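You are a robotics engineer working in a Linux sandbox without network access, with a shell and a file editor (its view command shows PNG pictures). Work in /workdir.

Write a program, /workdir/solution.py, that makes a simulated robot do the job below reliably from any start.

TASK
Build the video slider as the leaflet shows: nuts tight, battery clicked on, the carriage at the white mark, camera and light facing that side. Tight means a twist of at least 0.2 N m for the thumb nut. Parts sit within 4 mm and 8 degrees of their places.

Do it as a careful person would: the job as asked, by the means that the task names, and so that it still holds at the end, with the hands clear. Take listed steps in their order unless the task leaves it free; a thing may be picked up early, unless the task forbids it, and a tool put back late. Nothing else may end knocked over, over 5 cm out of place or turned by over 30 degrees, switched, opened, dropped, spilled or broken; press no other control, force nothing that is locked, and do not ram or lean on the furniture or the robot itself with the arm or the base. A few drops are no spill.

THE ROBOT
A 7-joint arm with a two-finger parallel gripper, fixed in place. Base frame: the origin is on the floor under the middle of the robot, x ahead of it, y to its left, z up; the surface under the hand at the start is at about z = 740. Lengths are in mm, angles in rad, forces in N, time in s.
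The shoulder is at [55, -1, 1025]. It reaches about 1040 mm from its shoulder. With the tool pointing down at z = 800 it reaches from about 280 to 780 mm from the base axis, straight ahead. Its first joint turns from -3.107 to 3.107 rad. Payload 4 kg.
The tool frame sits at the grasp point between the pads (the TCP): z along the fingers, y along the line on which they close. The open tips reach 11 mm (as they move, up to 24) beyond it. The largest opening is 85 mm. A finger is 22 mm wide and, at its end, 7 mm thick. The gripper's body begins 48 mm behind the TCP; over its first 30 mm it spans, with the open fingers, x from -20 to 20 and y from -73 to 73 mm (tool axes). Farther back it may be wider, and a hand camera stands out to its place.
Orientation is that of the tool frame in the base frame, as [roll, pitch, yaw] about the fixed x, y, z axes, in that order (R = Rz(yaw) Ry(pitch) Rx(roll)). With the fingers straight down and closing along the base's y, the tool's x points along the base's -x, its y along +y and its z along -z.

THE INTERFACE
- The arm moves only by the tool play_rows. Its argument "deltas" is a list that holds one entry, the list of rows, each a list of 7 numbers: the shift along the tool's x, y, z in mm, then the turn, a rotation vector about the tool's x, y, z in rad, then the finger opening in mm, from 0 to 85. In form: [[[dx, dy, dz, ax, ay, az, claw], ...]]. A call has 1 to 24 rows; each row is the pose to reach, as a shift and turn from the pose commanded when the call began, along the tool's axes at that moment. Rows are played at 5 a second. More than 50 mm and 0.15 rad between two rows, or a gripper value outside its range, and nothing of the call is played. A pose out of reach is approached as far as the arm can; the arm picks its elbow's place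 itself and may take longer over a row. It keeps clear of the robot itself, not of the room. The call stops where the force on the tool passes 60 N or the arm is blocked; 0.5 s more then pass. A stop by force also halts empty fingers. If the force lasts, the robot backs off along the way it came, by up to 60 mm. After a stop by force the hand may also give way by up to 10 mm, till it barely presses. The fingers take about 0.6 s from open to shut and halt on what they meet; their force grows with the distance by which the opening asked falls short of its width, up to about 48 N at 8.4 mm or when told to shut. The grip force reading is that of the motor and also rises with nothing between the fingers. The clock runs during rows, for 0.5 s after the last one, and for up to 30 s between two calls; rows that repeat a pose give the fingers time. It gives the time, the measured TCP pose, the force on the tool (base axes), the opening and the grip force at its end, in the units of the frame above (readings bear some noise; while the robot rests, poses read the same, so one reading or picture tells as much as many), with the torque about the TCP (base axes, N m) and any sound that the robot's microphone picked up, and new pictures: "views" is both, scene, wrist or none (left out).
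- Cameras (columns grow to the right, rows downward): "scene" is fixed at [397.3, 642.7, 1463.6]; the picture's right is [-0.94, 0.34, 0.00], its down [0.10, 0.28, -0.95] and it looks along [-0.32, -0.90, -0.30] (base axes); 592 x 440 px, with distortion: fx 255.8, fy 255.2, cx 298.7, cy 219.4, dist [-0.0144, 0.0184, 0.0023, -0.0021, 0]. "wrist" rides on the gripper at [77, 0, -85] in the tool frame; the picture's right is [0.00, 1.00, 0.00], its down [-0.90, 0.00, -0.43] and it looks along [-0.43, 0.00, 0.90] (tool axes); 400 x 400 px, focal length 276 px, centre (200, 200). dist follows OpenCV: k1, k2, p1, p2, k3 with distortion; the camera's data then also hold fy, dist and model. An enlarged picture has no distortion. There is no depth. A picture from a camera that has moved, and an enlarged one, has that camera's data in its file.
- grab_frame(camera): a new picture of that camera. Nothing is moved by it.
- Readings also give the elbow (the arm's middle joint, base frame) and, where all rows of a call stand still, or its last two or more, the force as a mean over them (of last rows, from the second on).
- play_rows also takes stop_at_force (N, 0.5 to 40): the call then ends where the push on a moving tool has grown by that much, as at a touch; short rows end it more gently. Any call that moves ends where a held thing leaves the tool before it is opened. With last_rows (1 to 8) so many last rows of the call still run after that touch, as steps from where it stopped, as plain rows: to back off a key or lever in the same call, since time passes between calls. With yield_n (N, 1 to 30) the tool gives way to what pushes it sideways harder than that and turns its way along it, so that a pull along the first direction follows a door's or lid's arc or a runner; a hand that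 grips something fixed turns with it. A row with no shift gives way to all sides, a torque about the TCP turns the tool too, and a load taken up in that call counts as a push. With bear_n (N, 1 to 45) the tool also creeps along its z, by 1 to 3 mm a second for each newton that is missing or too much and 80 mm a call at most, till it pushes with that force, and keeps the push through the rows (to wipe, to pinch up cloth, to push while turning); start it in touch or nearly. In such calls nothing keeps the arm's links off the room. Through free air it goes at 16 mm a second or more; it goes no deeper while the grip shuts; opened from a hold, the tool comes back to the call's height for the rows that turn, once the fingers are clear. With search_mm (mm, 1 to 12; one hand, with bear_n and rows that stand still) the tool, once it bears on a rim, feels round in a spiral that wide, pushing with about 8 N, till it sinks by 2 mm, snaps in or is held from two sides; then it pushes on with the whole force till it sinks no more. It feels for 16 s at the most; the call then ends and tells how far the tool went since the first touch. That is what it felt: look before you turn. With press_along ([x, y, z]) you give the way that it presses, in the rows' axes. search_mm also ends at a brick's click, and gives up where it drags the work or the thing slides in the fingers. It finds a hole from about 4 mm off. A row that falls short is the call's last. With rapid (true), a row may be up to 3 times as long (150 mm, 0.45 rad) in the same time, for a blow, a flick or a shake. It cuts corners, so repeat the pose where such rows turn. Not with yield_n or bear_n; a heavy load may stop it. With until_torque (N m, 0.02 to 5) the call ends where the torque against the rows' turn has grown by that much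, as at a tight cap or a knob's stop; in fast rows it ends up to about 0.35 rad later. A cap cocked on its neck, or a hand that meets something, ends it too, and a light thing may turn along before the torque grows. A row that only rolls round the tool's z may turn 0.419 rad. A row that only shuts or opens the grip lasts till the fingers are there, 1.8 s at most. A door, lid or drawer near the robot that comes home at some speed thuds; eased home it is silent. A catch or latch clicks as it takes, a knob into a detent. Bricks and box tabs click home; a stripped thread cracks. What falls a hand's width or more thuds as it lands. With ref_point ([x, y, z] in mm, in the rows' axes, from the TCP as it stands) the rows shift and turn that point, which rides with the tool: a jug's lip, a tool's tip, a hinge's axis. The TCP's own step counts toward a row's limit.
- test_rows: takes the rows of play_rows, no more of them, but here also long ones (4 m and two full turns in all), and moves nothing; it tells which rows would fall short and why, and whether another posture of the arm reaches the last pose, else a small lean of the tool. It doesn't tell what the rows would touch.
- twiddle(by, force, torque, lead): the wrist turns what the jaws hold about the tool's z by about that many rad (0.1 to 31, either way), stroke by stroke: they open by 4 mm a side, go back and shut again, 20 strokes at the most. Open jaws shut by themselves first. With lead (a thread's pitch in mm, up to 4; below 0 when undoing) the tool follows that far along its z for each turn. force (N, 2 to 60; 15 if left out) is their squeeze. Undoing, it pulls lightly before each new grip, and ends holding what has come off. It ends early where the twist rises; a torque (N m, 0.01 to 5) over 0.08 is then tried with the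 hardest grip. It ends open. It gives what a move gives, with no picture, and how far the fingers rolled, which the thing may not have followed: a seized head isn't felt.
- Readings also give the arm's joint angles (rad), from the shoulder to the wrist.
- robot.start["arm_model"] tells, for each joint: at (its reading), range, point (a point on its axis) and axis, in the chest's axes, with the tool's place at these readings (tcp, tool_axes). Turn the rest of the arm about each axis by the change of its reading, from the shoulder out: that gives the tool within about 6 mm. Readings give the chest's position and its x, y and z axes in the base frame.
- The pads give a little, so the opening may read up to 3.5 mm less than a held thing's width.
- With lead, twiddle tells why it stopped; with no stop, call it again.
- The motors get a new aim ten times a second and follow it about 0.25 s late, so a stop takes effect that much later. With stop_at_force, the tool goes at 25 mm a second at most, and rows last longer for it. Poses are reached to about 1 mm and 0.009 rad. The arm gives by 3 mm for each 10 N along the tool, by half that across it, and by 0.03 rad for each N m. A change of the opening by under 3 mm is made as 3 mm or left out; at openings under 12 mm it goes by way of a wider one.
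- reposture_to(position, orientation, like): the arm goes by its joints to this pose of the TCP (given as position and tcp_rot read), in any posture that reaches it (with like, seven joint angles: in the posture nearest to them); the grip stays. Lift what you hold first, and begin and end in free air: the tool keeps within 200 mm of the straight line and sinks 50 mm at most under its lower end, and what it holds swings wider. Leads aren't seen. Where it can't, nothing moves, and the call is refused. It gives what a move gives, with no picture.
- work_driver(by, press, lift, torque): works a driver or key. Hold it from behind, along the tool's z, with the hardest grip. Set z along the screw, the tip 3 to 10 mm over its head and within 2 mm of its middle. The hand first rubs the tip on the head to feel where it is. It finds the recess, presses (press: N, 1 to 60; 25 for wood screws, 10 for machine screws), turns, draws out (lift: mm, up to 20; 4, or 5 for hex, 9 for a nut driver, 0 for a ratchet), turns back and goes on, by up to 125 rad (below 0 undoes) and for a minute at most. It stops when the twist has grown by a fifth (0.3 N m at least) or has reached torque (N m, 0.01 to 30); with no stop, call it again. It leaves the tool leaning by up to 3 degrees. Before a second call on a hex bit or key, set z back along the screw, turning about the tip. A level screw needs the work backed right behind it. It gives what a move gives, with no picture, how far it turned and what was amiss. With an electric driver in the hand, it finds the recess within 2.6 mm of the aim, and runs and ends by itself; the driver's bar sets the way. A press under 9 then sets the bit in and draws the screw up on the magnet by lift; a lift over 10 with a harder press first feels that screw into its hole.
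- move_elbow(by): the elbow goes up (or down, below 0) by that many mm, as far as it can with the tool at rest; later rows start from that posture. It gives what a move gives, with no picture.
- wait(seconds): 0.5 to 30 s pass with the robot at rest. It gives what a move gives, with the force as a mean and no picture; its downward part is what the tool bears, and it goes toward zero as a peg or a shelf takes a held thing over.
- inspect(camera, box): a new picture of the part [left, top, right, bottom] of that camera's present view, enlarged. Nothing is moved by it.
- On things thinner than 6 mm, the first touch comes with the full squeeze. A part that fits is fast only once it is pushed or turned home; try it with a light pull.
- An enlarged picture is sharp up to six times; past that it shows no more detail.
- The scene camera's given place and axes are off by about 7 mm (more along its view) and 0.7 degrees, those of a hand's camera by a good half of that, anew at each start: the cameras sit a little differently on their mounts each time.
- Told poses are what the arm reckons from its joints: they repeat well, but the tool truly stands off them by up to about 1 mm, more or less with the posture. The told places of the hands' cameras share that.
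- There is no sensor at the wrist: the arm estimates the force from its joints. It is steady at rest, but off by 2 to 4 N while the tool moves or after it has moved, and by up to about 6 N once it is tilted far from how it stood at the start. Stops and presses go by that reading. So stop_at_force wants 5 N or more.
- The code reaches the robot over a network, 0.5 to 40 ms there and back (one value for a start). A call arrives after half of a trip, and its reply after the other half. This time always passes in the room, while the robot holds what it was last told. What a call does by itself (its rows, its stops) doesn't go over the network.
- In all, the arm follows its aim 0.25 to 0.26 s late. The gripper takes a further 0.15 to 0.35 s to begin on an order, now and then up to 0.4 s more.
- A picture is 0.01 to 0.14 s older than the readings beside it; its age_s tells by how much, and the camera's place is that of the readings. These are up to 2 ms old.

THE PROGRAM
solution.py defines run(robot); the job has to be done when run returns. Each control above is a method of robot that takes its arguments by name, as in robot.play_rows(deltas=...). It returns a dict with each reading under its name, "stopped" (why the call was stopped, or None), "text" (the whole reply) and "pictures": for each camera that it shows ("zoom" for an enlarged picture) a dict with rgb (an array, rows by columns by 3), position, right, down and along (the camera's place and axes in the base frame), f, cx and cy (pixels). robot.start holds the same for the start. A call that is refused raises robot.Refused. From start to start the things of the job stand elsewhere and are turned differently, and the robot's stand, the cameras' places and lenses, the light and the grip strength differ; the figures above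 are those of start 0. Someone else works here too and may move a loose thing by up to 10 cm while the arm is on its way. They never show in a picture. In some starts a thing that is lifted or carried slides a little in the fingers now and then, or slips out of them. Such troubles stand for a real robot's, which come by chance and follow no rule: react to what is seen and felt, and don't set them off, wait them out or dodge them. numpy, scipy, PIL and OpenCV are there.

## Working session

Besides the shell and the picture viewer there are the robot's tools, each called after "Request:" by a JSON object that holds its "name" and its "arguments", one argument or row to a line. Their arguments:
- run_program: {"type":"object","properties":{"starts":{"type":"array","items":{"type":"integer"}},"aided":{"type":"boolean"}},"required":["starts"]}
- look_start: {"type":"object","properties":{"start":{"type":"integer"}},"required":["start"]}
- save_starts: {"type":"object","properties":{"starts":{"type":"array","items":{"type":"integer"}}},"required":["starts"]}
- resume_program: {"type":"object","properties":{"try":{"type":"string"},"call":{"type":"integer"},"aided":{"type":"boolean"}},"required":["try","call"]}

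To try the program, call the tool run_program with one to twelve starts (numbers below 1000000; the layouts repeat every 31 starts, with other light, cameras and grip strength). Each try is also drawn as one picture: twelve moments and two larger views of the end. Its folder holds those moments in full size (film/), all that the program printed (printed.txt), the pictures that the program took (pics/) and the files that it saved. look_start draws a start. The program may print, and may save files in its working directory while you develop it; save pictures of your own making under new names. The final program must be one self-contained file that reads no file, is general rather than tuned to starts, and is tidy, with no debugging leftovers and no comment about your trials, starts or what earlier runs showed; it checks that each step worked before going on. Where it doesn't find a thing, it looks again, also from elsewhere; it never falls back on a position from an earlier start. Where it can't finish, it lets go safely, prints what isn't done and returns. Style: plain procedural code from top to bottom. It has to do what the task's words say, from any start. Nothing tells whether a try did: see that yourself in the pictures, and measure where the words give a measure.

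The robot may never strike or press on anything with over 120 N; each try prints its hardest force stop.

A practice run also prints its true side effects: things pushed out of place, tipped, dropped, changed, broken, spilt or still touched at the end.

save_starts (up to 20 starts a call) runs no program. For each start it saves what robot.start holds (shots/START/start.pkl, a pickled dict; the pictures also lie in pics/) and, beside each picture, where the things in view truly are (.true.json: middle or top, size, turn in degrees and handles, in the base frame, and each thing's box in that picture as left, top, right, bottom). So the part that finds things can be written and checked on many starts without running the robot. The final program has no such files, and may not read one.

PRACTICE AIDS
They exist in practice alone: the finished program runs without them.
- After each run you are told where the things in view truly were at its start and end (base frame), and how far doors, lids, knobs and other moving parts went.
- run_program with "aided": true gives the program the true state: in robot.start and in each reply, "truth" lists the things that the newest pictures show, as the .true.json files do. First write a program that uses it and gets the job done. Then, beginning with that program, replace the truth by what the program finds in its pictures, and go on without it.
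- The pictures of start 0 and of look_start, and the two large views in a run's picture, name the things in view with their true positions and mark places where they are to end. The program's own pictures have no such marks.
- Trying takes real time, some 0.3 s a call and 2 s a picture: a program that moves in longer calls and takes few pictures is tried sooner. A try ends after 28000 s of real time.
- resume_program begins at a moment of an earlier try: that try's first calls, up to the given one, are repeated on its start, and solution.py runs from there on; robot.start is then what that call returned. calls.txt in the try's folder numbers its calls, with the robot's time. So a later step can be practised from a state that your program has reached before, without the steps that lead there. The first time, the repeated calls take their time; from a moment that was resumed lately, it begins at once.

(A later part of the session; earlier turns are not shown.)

View /workdir/tmp/a.png

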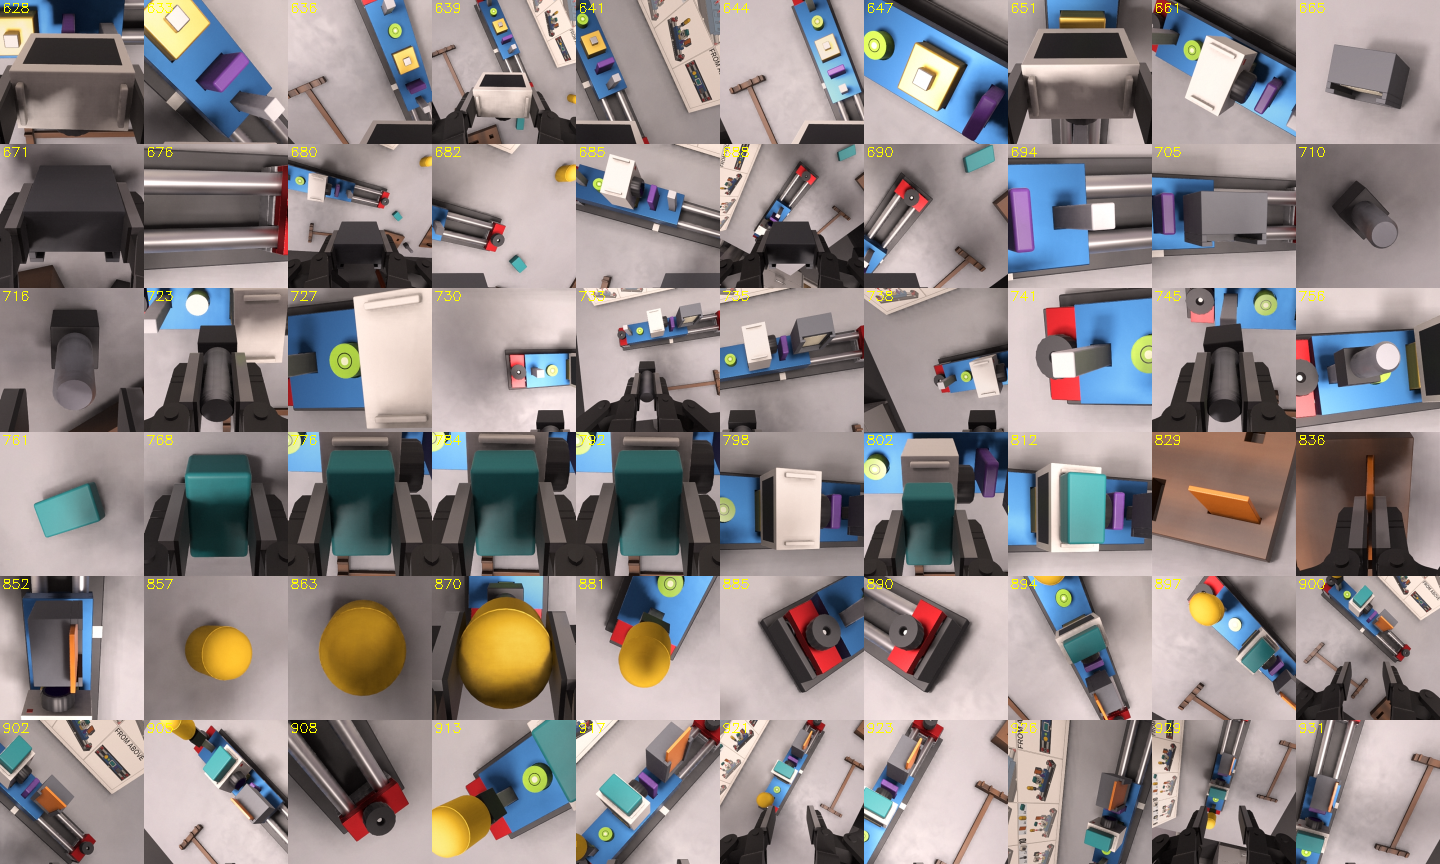

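```bash
cd /workdir && cp -r src tmp/src_039 && cp solution.py tmp/solution_039.py && sed -n 303,380p src/40_vision.py && cat src/45_spot.py && cat dev/t9.py && cat dev/build.py && cat dev/ed.py && ls tmp/*.py | tail -30 && ls dev
```

```text
            total[k] += sums[:, 0] - 0.6 * np.hypot(sums[:, 2], sums[:, 3])
            count[k] += sums[:, 1]
    scores = total / count
    return scores.max(axis=0), scores.argmax(axis=0)


def peaks(body, poses, shifts, pictures, step, apart, count):
    """The best few results of a scan, as (score, pose)."""
    scores, which = scan(body, poses, shifts, pictures, step / 2)
    found = []
    while len(found) < count and scores.max() > -1:
        best = scores.argmax()
        found.append((scores[best], moved(poses[which[best]], shifts[best])))
        scores[norm(shifts - shifts[best], axis=1) < apart] = -1
    return found


def best_pictures(pictures, points, count):
    """The pictures that show most of the points, sharply and from different sides."""
    middle, chosen = points.mean(axis=0), []
    shares = np.array([in_view(p, points).mean() for p in pictures])
    merits = np.where(shares > 0.2, shares - [0.15 * pixel_size(p, middle) for p in pictures], -np.inf)
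    sights = unit(np.array([eye_of(p) for p in pictures]) - middle)
    while len(chosen) < count and merits.max() > -np.inf:
        best = merits.argmax()
        chosen.append(pictures[best])
        merits -= np.maximum(0.25 - norm(sights - sights[best], axis=1), 0)
        merits[best] = -np.inf
    return chosen


def promising(body, middles, pictures):
    """Which places for the body's middle have its main colour and some edges about them."""
    colour = np.bincount(body.colours).argmax()
    votes = np.zeros(len(middles))
    for picture in pictures:
        span = 2 * int(min(np.sort(body.high - body.low)[1] / 2 + 2, 60) / pixel_size(picture, middles.mean(axis=0))) + 1
        pixels = project(picture, middles)
        tinted = cv2.dilate((colour_masks(picture) >> colour & 1).astype(np.uint8), np.ones((span // 3 + 1,) * 2))
        edgy = cv2.dilate(edge_mask(picture), np.ones((span, span)))
        votes += sample(open_view(picture), pixels) * (sample(tinted & edgy, pixels) - 0.45)
    return votes > 0


def search(body, poses, places, step, pictures, keep, blockers=()):
    """The most likely few of the poses at the places, well apart from each other."""
    found, apart = [], min(max(4 * step, 0.7 * body.radius), 40)
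    lift = np.mean([apply(T, body.middle) for T in poses], axis=0)
    for other, U in blockers:
        places = places[distance(other.solids, apply(inv(U), places + lift)) > 0]
    if not len(places):
        return []
    blocks = np.floor((places[:, :2] - places[:, :2].min(axis=0)) / (40 * step)) @ (1, 1000)
    for block in np.unique(blocks):
        shifts = places[blocks == block]
        ring = np.array([bearing(a) * (body.radius / 2 + 15 * step) for a in spaced(0, TURN, 0.7)])
        region = np.vstack([shifts[::len(shifts) // 9 + 1], shifts.mean(axis=0) + ring])
        chosen = best_pictures(pictures, region + lift, 3)
        shifts = shifts[promising(body, shifts + lift, chosen)]
        if len(shifts):
            found += peaks(body, poses, shifts, chosen, step, apart, min(keep, 4))
    result = []
    for score, T in sorted(found, key=lambda entry: -entry[0]):
        if score > 0.08 and all(norm(apply(T, body.middle) - apply(U, body.middle)) > 0.7 * apart for U in result):
            result.append(T)
    return result[:keep]


# ---------------------------------------------------------------- spotting parts

SURE = 0.55


def patch(radius, step):
    """Level shifts that fill a circle."""
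    line = np.arange(-(radius // step), radius // step + 1) * step
    shifts = np.array(np.meshgrid(line, line, [0.0])).reshape(3, -1).T
    return shifts[norm(shifts, axis=1) <= radius + step / 2]


def turned(kind, stance, step):
    """A stance in all its different turns about the upright through the part's middle."""
    up, middle = stance[2, :3], apply(stance, kind.body.middle) * (1, 1, 0)
    repeats = sum(up @ S[:3, :3] @ up > 0.999 for S in kind.alike)
    reach = norm((apply(stance, kind.body.cloud) - middle)[:, :2], axis=1).max()
    return [pose(turn=Z * a) @ pose(-middle) @ stance for a in spaced(0, TURN / repeats, min(1.3 * step / reach, 0.3))]


def resting(kind, level=BENCH, leans=None):
    """The different ways in which a part can lie on a level surface, the upright one first."""
    size, ups, taken = kind.body.high - kind.body.low, [], np.zeros((0, 3))
    for up in unit(np.array([Z, X, Y, -X, -Y, -Z, *(leans or kind.leans)])):
        if abs(up) @ size < 90 and not (norm((taken - up) * np.maximum(size, 20), axis=1) < 10).any():
            ups.append(up)
            taken = np.vstack([taken, up @ np.array(kind.alike)[:, :3, :3]])
    return [pose(Z * (level - (kind.body.cloud @ up).min()), swing(up, Z) if up[2] > -1 else X * np.pi) for up in ups]


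def righted(kind, T):
    """Of the poses that look like T, the most upright."""
    return max((T @ S for S in kind.alike), key=lambda U: round(U[2, 2], 6))


def laid(body, T):
    """A pose put just on the bench if it nearly is, and flat if it nearly lies flat there."""
    if lowest(body, T) > BENCH + 2:
        return T
    face = unit(np.round(T[2, :3]))
    if face @ T[2, :3] > 0.998:
        T = T @ pose(body.middle, swing(face, T[2, :3])) @ pose(-body.middle)
    return moved(T, (BENCH - lowest(body, T)) * Z)


def play_of(kind, T):
    """A part that stands as usual is known to be level and at its height."""
    usual = any(abs(T[2, 3] - S[2, 3]) < 2 and T[2, :3] @ S[2, :3] > 0.995 for S in kind.stances)
    return kind.play if usual else LOOSE


def blockers_of(*apart):
    """The known things, but for those, as bodies with poses."""
    return [(t.body, t.T) for t in state.things if t.T is not None and not any(t is other for other in apart)]


def upper_half(body, T):
    points = apply(T, body.cloud[::3])
    return points[points[:, 2] >= np.median(points[:, 2])]


def overlaps(kind, T, blockers):
    """Whether the upper half of a part would be inside something else; if it stands as usual, also just over it."""
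    body, middle = kind.body, apply(T, kind.body.middle)
    rises = (0, 6) if play_of(kind, T) is LOOSE else (-12, -6, 0, 6)
    points = np.vstack([upper_half(body, T) + rise * Z for rise in rises])
    return any(distance(other.solids, apply(inv(U), points)).min() < -3 for other, U in blockers
               if norm(apply(U, other.middle) - middle) < body.radius + other.radius)


def coverage(body, T, pictures, blockers):
    """How much of a body the pictures take in; what shows from one place only counts less."""
    points, seen = upper_half(body, T)[::2], {}
    for picture in pictures:
        place = tuple(np.round(picture.place))
        seen[place] = seen.get(place, False) | unblocked(picture, points, blockers)
    return np.sqrt(np.minimum(np.sum(list(seen.values()), axis=0) / min(len(seen), 2), 1)).mean()


def settle(kind, T, pictures, blockers, play, reach, turns=()):
    """The best fit of a part within reach of a rough pose, or of other turns of it, as (quality, pose)."""
    body, step = kind.body, max(reach / 6, 1.0)
    middle = apply(T, body.middle) * (1, 1, 0)
    pictures = best_pictures(pictures, apply(T, body.cloud[::7]), 5) if len(pictures) > 5 else pictures
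    poses = [pose(middle, Z * a * min(reach / body.radius, 0.3)) @ pose(-middle) @ T for a in np.linspace(-1, 1, 9)]
    poses += [moved(U, middle) for U in turns]
    starts = [T] + [U for _, U in peaks(body, poses, patch(reach, step), pictures, step, 1.9 * step, 3)]
    fits = [fit(body, U, pictures, play, blockers, np.geomspace(1.5 * step, 0.6, 5)) for U in starts]
    found, T = max(((quality(body, U, pictures, blockers), U) for U in fits), key=first)
    if len(kind.alike) == 1 and len(turns):
        U = fit(body, T @ pose(turn=Z * np.pi), pictures, play, blockers)
        return max((found, T), (quality(body, U, pictures, blockers), U), key=first)
    return found, T


def evidence(body, T, pictures, blockers):
    """Like the quality, but of two poses that fit alike, the one that explains more gets more."""
    return quality(body, T, pictures, blockers) * support(body, T, pictures, blockers).matched ** 0.5


def any_way_up(kind, middle, pictures, blockers):
    """The likeliest pose of a part that may lean on something, with its middle about that place."""
    def best_fit(starts):
        fits = [fit(body, T, pictures, ANY_WAY, blockers, np.geomspace(1.3 * step, 0.6, 9)) for T in starts]
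        return max(fits, key=lambda T: evidence(body, T, pictures, blockers) * (lowest(body, T) > BENCH - 3))

    body = kind.body
    step = max(np.median(body.high - body.low) / 8, 4)
    leans = [np.sqrt(1 - z * z) * bearing(2.4 * k) + z * Z for k, z in enumerate(spaced(-1, 1, 0.002))]
    shifts = np.vstack([middle + patch(4 * step, step) + k * step * Z for k in range(-4, 5)])
    turns = [turned(kind, moved(T, -apply(T, body.middle)), step) for T in resting(kind, leans=leans)]
    T = best_fit([peaks(body, poses, shifts, pictures, step, step, 1)[0][1] for poses in turns])
    return best_fit([T @ pose(body.middle, np.pi * axis) @ pose(-body.middle) for axis in (0 * X, X, Y, Z)])


def spot(kind, stances, places, pictures, blockers, keep=6):
    """Where such a part may be, as (quality, pose), the best first. places(step) gives the places to try."""
    step = float(np.clip(kind.body.radius / 16, 3.5, 9))
    places, results = places(step), []
    for stance in stances:
        turns = turned(kind, stance, step)
        for T in search(kind.body, turns, places, step, pictures, keep, blockers):
            found, T = settle(kind, T, pictures, blockers, play_of(kind, T), 12, turns)
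            if not overlaps(kind, T, blockers):
                results.append((found * coverage(kind.body, T, pictures, blockers), T))
                if results[-1][0] > 0.75:
                    break
    return sorted(results, key=first, reverse=True)
"""pictures of a run without logs"""
exec(open('/workdir/dev/off.py').read())
import re
def rawpics(run,lo,hi,opening=0):
    calls=[int(l.split()[0].strip('.:')) for l in open(run+'/calls.txt') if re.search('grab_frame|inspect',l)]
    fs=sorted((f for f in glob.glob(run+'/pics/*.png') if '/000_' not in f),key=lambda f:int(f.split('/')[-1].split('_')[0]))
    out={}
    for c,f in zip(calls,fs):
        if lo<=c<=hi:
            d=json.load(open(f[:-4]+'.json')); d['rgb']=cv2.imread(f)[...,::-1]
            told=pose(d['position'],Rotation.from_matrix(np.column_stack([d['right'],d['down'],d['along']])).as_rotvec())
            state.tool=told@inv(NOMINAL_MOUNT); state.camera_gaps=[]; state.opening=opening
            out[c]=develop(d); out[c].rgb=d['rgb']
    return out
state.mount=NOMINAL_MOUNT; state.cast=np.ones(3,np.float32); state.held=None; state.things=[]; state.shoulder=np.array([58,0,1025.])
"""build.py [final] [resume=runs/.../state_N.pkl] [exp=file]"""
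import sys,glob,re,pickle
opt=dict(a.split('=') if '=' in a else (a,1) for a in sys.argv[1:])
s=''.join(open(f).read() for f in sorted(glob.glob('/workdir/src/*.py')))
if 'final' in opt:
    s=''.join(l for l in s.splitlines(True) if not re.match(r'\s*log(_\w+)?\(',l))
else:
    s+='\nRESUME = '+(repr(open(opt['resume'],'rb').read()) if 'resume' in opt else 'None')+'\n'+open('/workdir/dev/devlog.py').read()
    if 'exp' in opt: s+='\n'+open(opt['exp']).read()
compile(s,'solution.py','exec'); open('/workdir/solution.py','w').write(s); print(len(s.splitlines()),'lines')
def sub(path, a, b):
    path='/workdir/'+path; s=open(path).read(); assert s.count(a)>=1, (path,a); open(path,'w').write(s.replace(a,b,1))
def swap(path, name, text):
    """replace a top-level function"""
    import re
    path='/workdir/'+path; s=open(path).read(); a=s.index(f'\ndef {name}(')+1
    m=re.search(r'\n\n\n(?=\S)',s[a:]); b=a+m.start()+1 if m else len(s)
    open(path,'w').write(s[:a]+text.strip('\n')+'\n'+s[b:] if text.strip() else s[:a]+s[b+2:])
tmp/p3.py
tmp/p30.py
tmp/p31.py
tmp/p32.py
tmp/p33.py
tmp/p34.py
tmp/p35.py
tmp/p36.py
tmp/p37.py
tmp/p4.py
tmp/p5.py
tmp/p6.py
tmp/p7.py
tmp/p8.py
tmp/p9.py
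tmp/q1.py
tmp/q2.py
tmp/q3.py
tmp/q4.py
tmp/q5.py
tmp/q6.py
tmp/solution_039.py
tmp/t10.py
tmp/t11.py
tmp/t12.py
tmp/t5.py
tmp/t6.py
tmp/t7.py
tmp/t8.py
tmp/t9.py
build.py
devlog.py
e1.py
e2.py
e3.py
e4.py
e5.py
e6.py
e7.py
e8.py
ed.py
geometry0.py
lg.sh
light.py
lint.py
mc.py
mc2.py
mc3.py
measure.py
measure2.py
mont.py
off.py
plan.py
raw.py
show.py
sum.py
t1.py
t2.py
t3.py
t4.py
t5.py
t6.py
t7.py
t8.py
t9.py
tags.py
xlib.py
```

```bash
cd /workdir
grep -h "centre\|drag" runs/03[248]_*/log.txt | grep -v "=====" | sort | uniq -c | sort -rn | head -50; grep -l "drag" runs/*/log.txt
```

```text
      1 #980 2342s centre -0.04
      1 #916 2212s centre -0.03
      1 #882 2247s centre -0.35
      1 #867 2180s centre 0.76
      1 #845 2118s centre 0.17
      1 #842 2109s centre 0.67
      1 #829 2023s centre 0.71
      1 #821 2074s centre -0.51
      1 #820 2019s centre -0.48
      1 #811 1995s centre -0.59
      1 #792 2031s centre 0.12
      1 #792 1935s centre -1.75
      1 #791 1912s centre 0.48
      1 #789 1953s centre -1.06
      1 #786 1943s centre -0.57
      1 #782 1921s centre 1.05
      1 #780 1925s centre -1.20
      1 #779 1916s centre 0.36
      1 #778 1956s centre -0.59
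      1 #778 1947s centre -0.87
      1 #778 1907s centre -0.59
      1 #771 1954s centre 0.93
      1 #770 1920s centre -0.03
      1 #768 1922s centre 0.09
      1 #761 1910s centre -1.08
      1 #759 1919s centre 1.36
      1 #754 1900s centre -0.95
      1 #753 1906s centre 0.47
      1 #743 1880s centre -0.33
runs/025_start68/log.txt
runs/026_start73/log.txt
```

```bash
cd /workdir && diff -r src tmp/src_039 && echo same && cat dev/devlog.py && cat dev/e8.py && cat dev/off.py && grep -h -A14 "centre" runs/026_start73/log.txt | cut -c1-200 | tail -30; ls runs/038_start55 | head -40; cat src/30_arm.py | sed -n 1,70p
```

```text
same


# ======================= development only
import pickle, time, traceback, os
np.set_printoptions(suppress=True, precision=2, linewidth=220)
DEV = SimpleNamespace(calls=0, time=0.0, records=[], truth={}, last=None, t0=time.time(), n=0, pics=0)


class Counting:
    def __init__(self, robot):
        self.robot, self.start, self.Refused = robot, robot.start, robot.Refused

    def __getattr__(self, name):
        def call(**kw):
            r = getattr(self.robot, name)(**kw)
            DEV.calls += 1
            DEV.time = r.get('time', DEV.time) or DEV.time
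            DEV.last = r if 'wrist_force' in r else DEV.last
            DEV.pics += len(r.get('pictures') or ())
            if r.get('truth'): DEV.truth = r['truth']
            if 'sound' in r['text'].lower() or 'hear' in r['text'].lower(): log('SOUND', {k: v for k, v in r.items() if 'sound' in k or 'hear' in k} or r['text'])
            return r
        return call


def fmt(v):
    if isinstance(v, (float, np.floating)): return f'{v:.2f}'
    if isinstance(v, np.ndarray): return '[' + ' '.join(f'{x:.2f}'.rstrip('0').rstrip('.') for x in v.ravel()) + ']'
    if isinstance(v, (list, tuple)): return '(' + ' '.join(fmt(x) for x in v) + ')'
    return str(v)


def log(*a):
    with open('log.txt', 'a') as f: print(f'#{DEV.calls} {DEV.time:.0f}s', *[fmt(v) for v in a], file=f)


def log_stop(reply, options):
    if 'out of reach' in reply['text']: log('OUT OF REACH', [l for l in reply['text'].split('\n') if 'out of reach' in l], vars(posture(state.tool)), reply['joint angles'])
    if reply['stopped'] and not options: log('STOP', reply['stopped'][:50], reply['position'])


def log_short(reached, e):
    p = posture(state.aim)
    if not reached: log('SHORT', e[:3, 3], turn_of(e), p.stretch, p.swivel, p.bend, p.roll, np.array(DEV.last['joint angles']))


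def log_picture(p):
    p.call, p.index, p.folder = DEV.calls, DEV.pics - 1, os.getcwd()


def brief(p):
    return {k: v for k, v in vars(p).items() if k not in ('smooth', 'cache')}


def name_of(body):
    return next(n for n, k in KINDS.items() if k.body is body)


def true_error(part, T):
    names = {'base': 'slider base', 'rod': 'slider rod', 'camera': 'mini camera'}
    m = apply(T, part.body.middle)
    e = [m - t['centre'] for t in DEV.truth if names.get(part.name, part.name) in t['name']]
    return min(e, key=norm) if e else ''


def log_fit(tag, part, found, T, pictures, others, *more, quiet=False):
    DEV.n += 1
    with open('fits.pkl', 'ab') as f:
        pickle.dump(dict(n=DEV.n, tag=tag, name=part.name, q=found, T=T, before=part.T, pictures=[brief(p) for p in pictures], mount=state.mount,
                         cast=state.cast, others=[(name_of(b), U) for b, U in others]), f)
    if not quiet: log(f'fit{DEV.n}', tag, part.name, 'q', found, T[:3, 3].round(1), *more, true_error(part, T))


def log_mount(carriage, pictures, qualities):
    off = inv(NOMINAL_MOUNT) @ state.mount
    for p, q in zip(pictures, qualities): log_fit('calibrate', carriage, q, carriage.T, [p], (), quiet=True)
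    log('mount', off[:3, 3], turn_of(off) * 1000, 'cast', state.cast, qualities)


def log_hold(picture, best):
    H = inv(picture.tool) @ best[1]; m = state.held.grip.middle
    d = apply(H, m) - apply(state.hold, m); r = (turn_of(H @ inv(state.hold)) * 1000).round()
    log_fit('hold', state.held, *best, [picture], blockers_of(state.held), quiet=True)
    log(f'fit{DEV.n} hold', 'SLID' if norm(d) > 1.2 or norm(r) > 25 or best[0] < 0.45 else 'firm', state.held.name, best[0], d.round(1), r, 'true', tool_error(picture))


def tool_error(picture):
    e = true_error(state.held, picture.tool @ state.hold)
    return e if isinstance(e, str) else (-e @ picture.tool[:3, :3]).round(1)


def log_plan(part, way, pictures):
    if not pictures and way: return
    if way is None: return log('plan', part.name, 'none')
    A, B = way.source @ way.approach, way.target @ way.hold
    log('plan', part.name, 'skew', turn_of(inv(way.hold) @ way.approach), 'width', way.grip.width, 'open', way.opening, 'tcp', way.hold[:3, 3], 'tilt', np.arccos(min(1, -A[2, 2])), np.arccos(min(1, -B[2, 2])),
        'roll', posture(A).roll, posture(B).roll, 'stretch', round(posture(A).stretch), round(posture(B).stretch))


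def log_miss(tag, goal, reply=None):
    E = inv(goal) @ state.tool @ state.hold
    log(tag, E[:3, 3], (turn_of(E) * 1000).round(), 'F', DEV.last['wrist_force'], 'op', state.opening, (reply['stopped'] or '')[:60] if reply else '')


def log_sides(results):
    if len(results) > 2: log('sides', *[x for s, q, T in sorted(results, key=first)[::-1][:5] for x in (round(s, 1), q, T[2, :3].round(1), '|')])


def log_mark(tag):
    log('=====', tag, f'real {time.time() - DEV.t0:.0f} cpu {time.process_time():.0f}')
    index = {id(t): k for k, t in enumerate(state.things)}
    snap = dict(calls=DEV.calls, mount=state.mount, cast=state.cast, gaps=state.camera_gaps, ahead=state.ahead, claw=state.claw, aim=state.aim,
                things=[(t.name, t.T, index.get(id(t.host)), t.seat) for t in state.things], built={k: index[id(t)] for k, t in state.built.items()},
                overview=[brief(p) for p in getattr(state, 'overview', [])], extra={k: getattr(state, k) for k in ('work_area', 'home', 'centre') if hasattr(state, k)})
    pickle.dump(snap, open(f'state_{DEV.calls}.pkl', 'wb'))


def log_begin():
    if RESUME:
        snap = pickle.loads(RESUME)
        vars(state).update(mount=snap['mount'], cast=snap['cast'], camera_gaps=snap['gaps'], ahead=snap['ahead'], claw=snap['claw'], aim=snap['aim'], **snap['extra'])
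        state.things = [thing(n, T) for n, T, _, _ in snap['things']]
        for t, (_, _, h, seat) in zip(state.things, snap['things']):
            t.host, t.seat = None if h is None else state.things[h], seat
        state.overview = []
        state.centre = getattr(state, 'centre', state.things[1].T[:3, 3])
        for m in snap.get('overview', []):
            files = sorted((f for f in os.listdir(m['folder'] + '/pics') if f.endswith('.png') and not f.startswith('000_')), key=lambda f: int(f.split('_')[0]))
            state.overview.append(SimpleNamespace(**m, cache={}, smooth=cv2.GaussianBlur(cv2.imread(m['folder'] + '/pics/' + files[m['index']])[..., ::-1].astype(np.float32), (0, 0), .8)))
        state.built = {k: state.things[i] for k, i in snap['built'].items()}
        globals()['survey'] = lambda: None
        for k in state.built: STEPS.pop(k, None)


plain_run = run


def run(robot):
    robot = Counting(robot)
    if RESUME:
        DEV.calls = pickle.loads(RESUME)['calls']; DEV.pics = len(robot.start.get('pictures') or ())
        robot.start = {'arm_model': {'point': [[60, 0, 0]]}, **robot.start, 'pictures': robot.grab_frame(camera='wrist')['pictures']}
    try:
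        (experiment if 'experiment' in globals() else plain_run)(robot)
    except Exception:
        log('CRASH', traceback.format_exc())
        print('CRASH', traceback.format_exc()[-300:])
def experiment(robot):
    """First steps only; stops at the first lasting trouble."""
    begin(robot)
    if not state.things: insist(survey, tries=2)
    state.built['base'] = named('base')[0]
    far = max(named('clamp'), key=lambda t: norm((t.T[:3, 3] - state.shoulder)[:2]))
    log_mark('begin')
    if norm((far.T[:3, 3] - state.shoulder)[:2]) > 860:
        locate(far); log_mark('far'); return
    for title, job in list(STEPS.items())[:1]:
        log_mark(title)
        part = min((t for t in named(job.name) if t.host is None), key=lambda t: (t.T is None, t.fell))
        if insist(build_in, part, job, tries=2): state.built[title] = part
        else: break
    log_mark('end')
import pickle,json,glob,time,sys
for f in sorted(glob.glob('/workdir/src/*.py')): exec(compile(open(f).read(),f,'exec'))
state.attempt=0
log_picture=lambda *a:None
np.set_printoptions(suppress=True,precision=2,linewidth=200)
TRUE={'slider base':'base','rod saddle':'saddle','slider rod':'rod','rod clamp':'clamp','carriage':'carriage','bubble level':'level','camera riser':'riser','mini camera':'camera','accessory post':'post','memory drive':'drive','microphone':'microphone','windscreen':'windscreen','cube light':'light'}
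def load(path):
    state.camera_gaps=[]; state.mount=NOMINAL_MOUNT.copy(); state.opening=85; state.cast=np.ones(3,np.float32); out=[]; state.things={}; state.held=None
    for p in pickle.load(open(path,'rb')):
        state.tool=p['T']; q=develop(p); q.tag=p['tag']; out.append(q)
    return out
def overlay(pic,items,scale=1,blockers=()):
    im=cv2.resize(getattr(pic,'rgb',pic.smooth).astype(np.uint8)[...,::-1].copy(),None,fx=scale,fy=scale,interpolation=cv2.INTER_CUBIC)
    for body,T in items:
        P=visible_edges(body,T,pic,blockers)[0]
        if len(P):
            for u in project(pic,P): cv2.circle(im,tuple(int(((v+.5)*scale-.5)*16) for v in u),9,(0,255,0),-1,cv2.LINE_AA,4)
    return im
def grid(ims,cols,fn='/workdir/tmp/a.png'):
    ims=list(ims)
    while len(ims)%cols: ims.append(ims[0]*0)
    cv2.imwrite(fn,np.vstack([np.hstack(ims[i:i+cols]) for i in range(0,len(ims),cols)]))

def folder(a):
    a=a.split(':'); return glob.glob(f'/workdir/runs/{int(a[0]):03d}_'+('start'+a[1] if a[1:] else '*'))[0]
def records(run):
    out={}
    with open(run+'/fits.pkl','rb') as f:
        while True:
            try: r=pickle.load(f)
            except EOFError: return out
            out[r['n']]=r
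def revive(run,r,offset=None):
    """pictures, blockers of a record"""
    state.mount=r['mount']; state.cast=r['cast']; pics=[]
    for m in r['pictures']:
        p=SimpleNamespace(**m,cache={}); f=sorted((f for f in glob.glob(m.get('folder',run)+'/pics/*.png') if '/000_' not in f),key=lambda f:int(f.split('/')[-1].split('_')[0]))[m['index']]
        p.rgb=cv2.imread(f)[...,::-1]; p.smooth=cv2.GaussianBlur(p.rgb.astype(np.float32),(0,0),.8); pics.append(p)
    return pics,[(KINDS[n].body,U) for n,U in r['others']]
log=lambda *a:print(*[str(x).replace("np.float64","").replace("array","") for x in a])
for _n in 'log_fit log_hold log_plan log_miss log_stop log_sides log_mount'.split(): globals()[_n]=lambda *a,**k:None
#732 1834s ===== centre real 2535 cpu 180
#741 1862s fit134 examine base q 0.86 [491.9 -436.6 739.2] 4 
#745 1873s fit135 examine carriage q 0.70 [494.7 -436.7 773.8] 2 
#745 1873s centre -1.89
#749 1885s fit136 refit carriage q 0.63 [494.6 -437 773.7] 0.38 [0.27 0.1 -0.11] 
#751 1890s grip carriage opening 59.00 width 58.80
#752 1891s drag 0.07
#753 1892s drag 0.07
#754 1893s drag 0.71
#755 1894s drag 1.41
#761 1906s fit137 examine carriage q 0.78 [493.9 -436.6 772.9] 2 
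#761 1906s centre -1.45
#761 1906s ===== end real 2627 cpu 191
calls.txt
film
film.png
fits.pkl
log.txt
pics
printed.txt
solution.py
state_113.pkl
state_142.pkl
state_167.pkl
state_206.pkl
state_246.pkl
state_271.pkl
state_297.pkl
state_351.pkl
state_408.pkl
state_440.pkl
state_466.pkl
state_491.pkl
state_517.pkl
state_542.pkl
state_569.pkl
state_595.pkl
state_621.pkl
state_647.pkl
state_684.pkl
state_713.pkl
state_740.pkl
state_753.pkl


# ---------------------------------------------------------------- the arm

UPPER_ARM, FOREARM, HAND_LENGTH = 421.0, 314.0, 310.0
FULL_STRETCH, FULL_BEND = 731.0, 1.95
CRUISE = BENCH + 95


def note(reply):
    state.tool = pose(reply['position'], Rotation.from_euler('xyz', reply['tcp_rot']).as_rotvec())
    state.roll, state.opening = reply['joint angles'][6], reply['opening']
    sound = reply.get('heard') or ''
    state.clicked = (state.clicked or 'snap' in sound or 'click' in sound) and 'pop' not in sound
    return reply


def azimuth(place):
    return np.arctan2(place[1] - state.shoulder[1], place[0] - state.shoulder[0])


def posture(T):
    """For poses of the tool: how far the wrist is from the shoulder, and its three angles, with the elbow up."""
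    axis = T[..., :3, 2]
    wrist = T[..., :3, 3] - HAND_LENGTH * axis - state.shoulder
    stretch, out = norm(wrist, axis=-1), unit(wrist * (1, 1, 0))
    side = out[..., [1, 0, 2]] * (-1, 1, 0)
    cosine = (FOREARM ** 2 + stretch ** 2 - UPPER_ARM ** 2) / (2 * FOREARM * stretch)
    pitch = (np.arcsin(wrist[..., 2] / stretch) - np.arccos(np.clip(cosine, -1, 1)))[..., None]
    forearm, under = np.cos(pitch) * out + np.sin(pitch) * Z, np.sin(pitch) * out - np.cos(pitch) * Z
    x, y, z = np.einsum('...i,...ij->j...', forearm, T[..., :3, :3])
    return SimpleNamespace(stretch=stretch, swivel=np.arctan2((side * axis).sum(axis=-1), (under * axis).sum(axis=-1)),
                           bend=np.arctan2(np.hypot(x, y), z), roll=np.arctan2(y, x))


def strain(T):
    """How awkward poses of the tool are for the arm; endless where they cannot be reached."""
    p = posture(T)
    possible = (250 < p.stretch) & (p.stretch < FULL_STRETCH) & (p.bend < FULL_BEND) & (abs(p.swivel) < 1.2)
    cost = np.maximum(p.stretch - 690, 0) ** 2 / 2500 + 2 * np.maximum(abs(p.roll) - 2.3, 0) ** 2 + 0.4 * p.swivel ** 2
    return cost + np.where(possible & (abs(p.roll) < 2.8), 0, np.inf)


def tool_pose(place, tilt, twist):
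    """The tool pointing down, twisted off the arm's bearing, and then tilted by a rotation vector."""
    return pose(place, tilt) @ pose(turn=Z * (azimuth(place) + twist)) @ pose(turn=X * np.pi)


def attitude(T, roll):
    """Place, tilt and twist of a pose of the tool. Its last joint tells in which round the twist is."""
    tilt = swing(-Z, T[:3, 2])
    twist = yaw_of(pose(turn=-tilt) @ T) - azimuth(T[:3, 3])
    return np.array([*T[:3, 3], *tilt, roll + wrap(twist - roll)])


def leg(start, end, speed):
    """The rows from one attitude to another, with a soft start and end."""
    change = end - start
    turning = norm(change[3:6]) + abs(change[6]) + 1.3 * abs(wrap(azimuth(end) - azimuth(start)))
    count = int(np.ceil(1.5 * max(5 * norm(change[:3]) / speed, turning / 0.14)))
    shares = np.arange(1, count + 1) / max(count, 1)
    return [tool_pose(a[:3], a[3:6], a[6]) for a in start + np.outer(shares ** 2 * (3 - 2 * shares), change)]


def play(path, **options):
    """Takes the tool through the poses, as far as it gets. Gives the last reply; a stop not asked for is trouble."""
    for begin in range(0, len(path), 24):
        steps = [inv(state.aim) @ T for T in path[begin:begin + 24]]
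        rows = [[float(v) for v in (*D[:3, 3], *turn_of(D), state.claw)] for D in steps]
        reply = note(state.robot.play_rows(deltas=[rows], **options))
```

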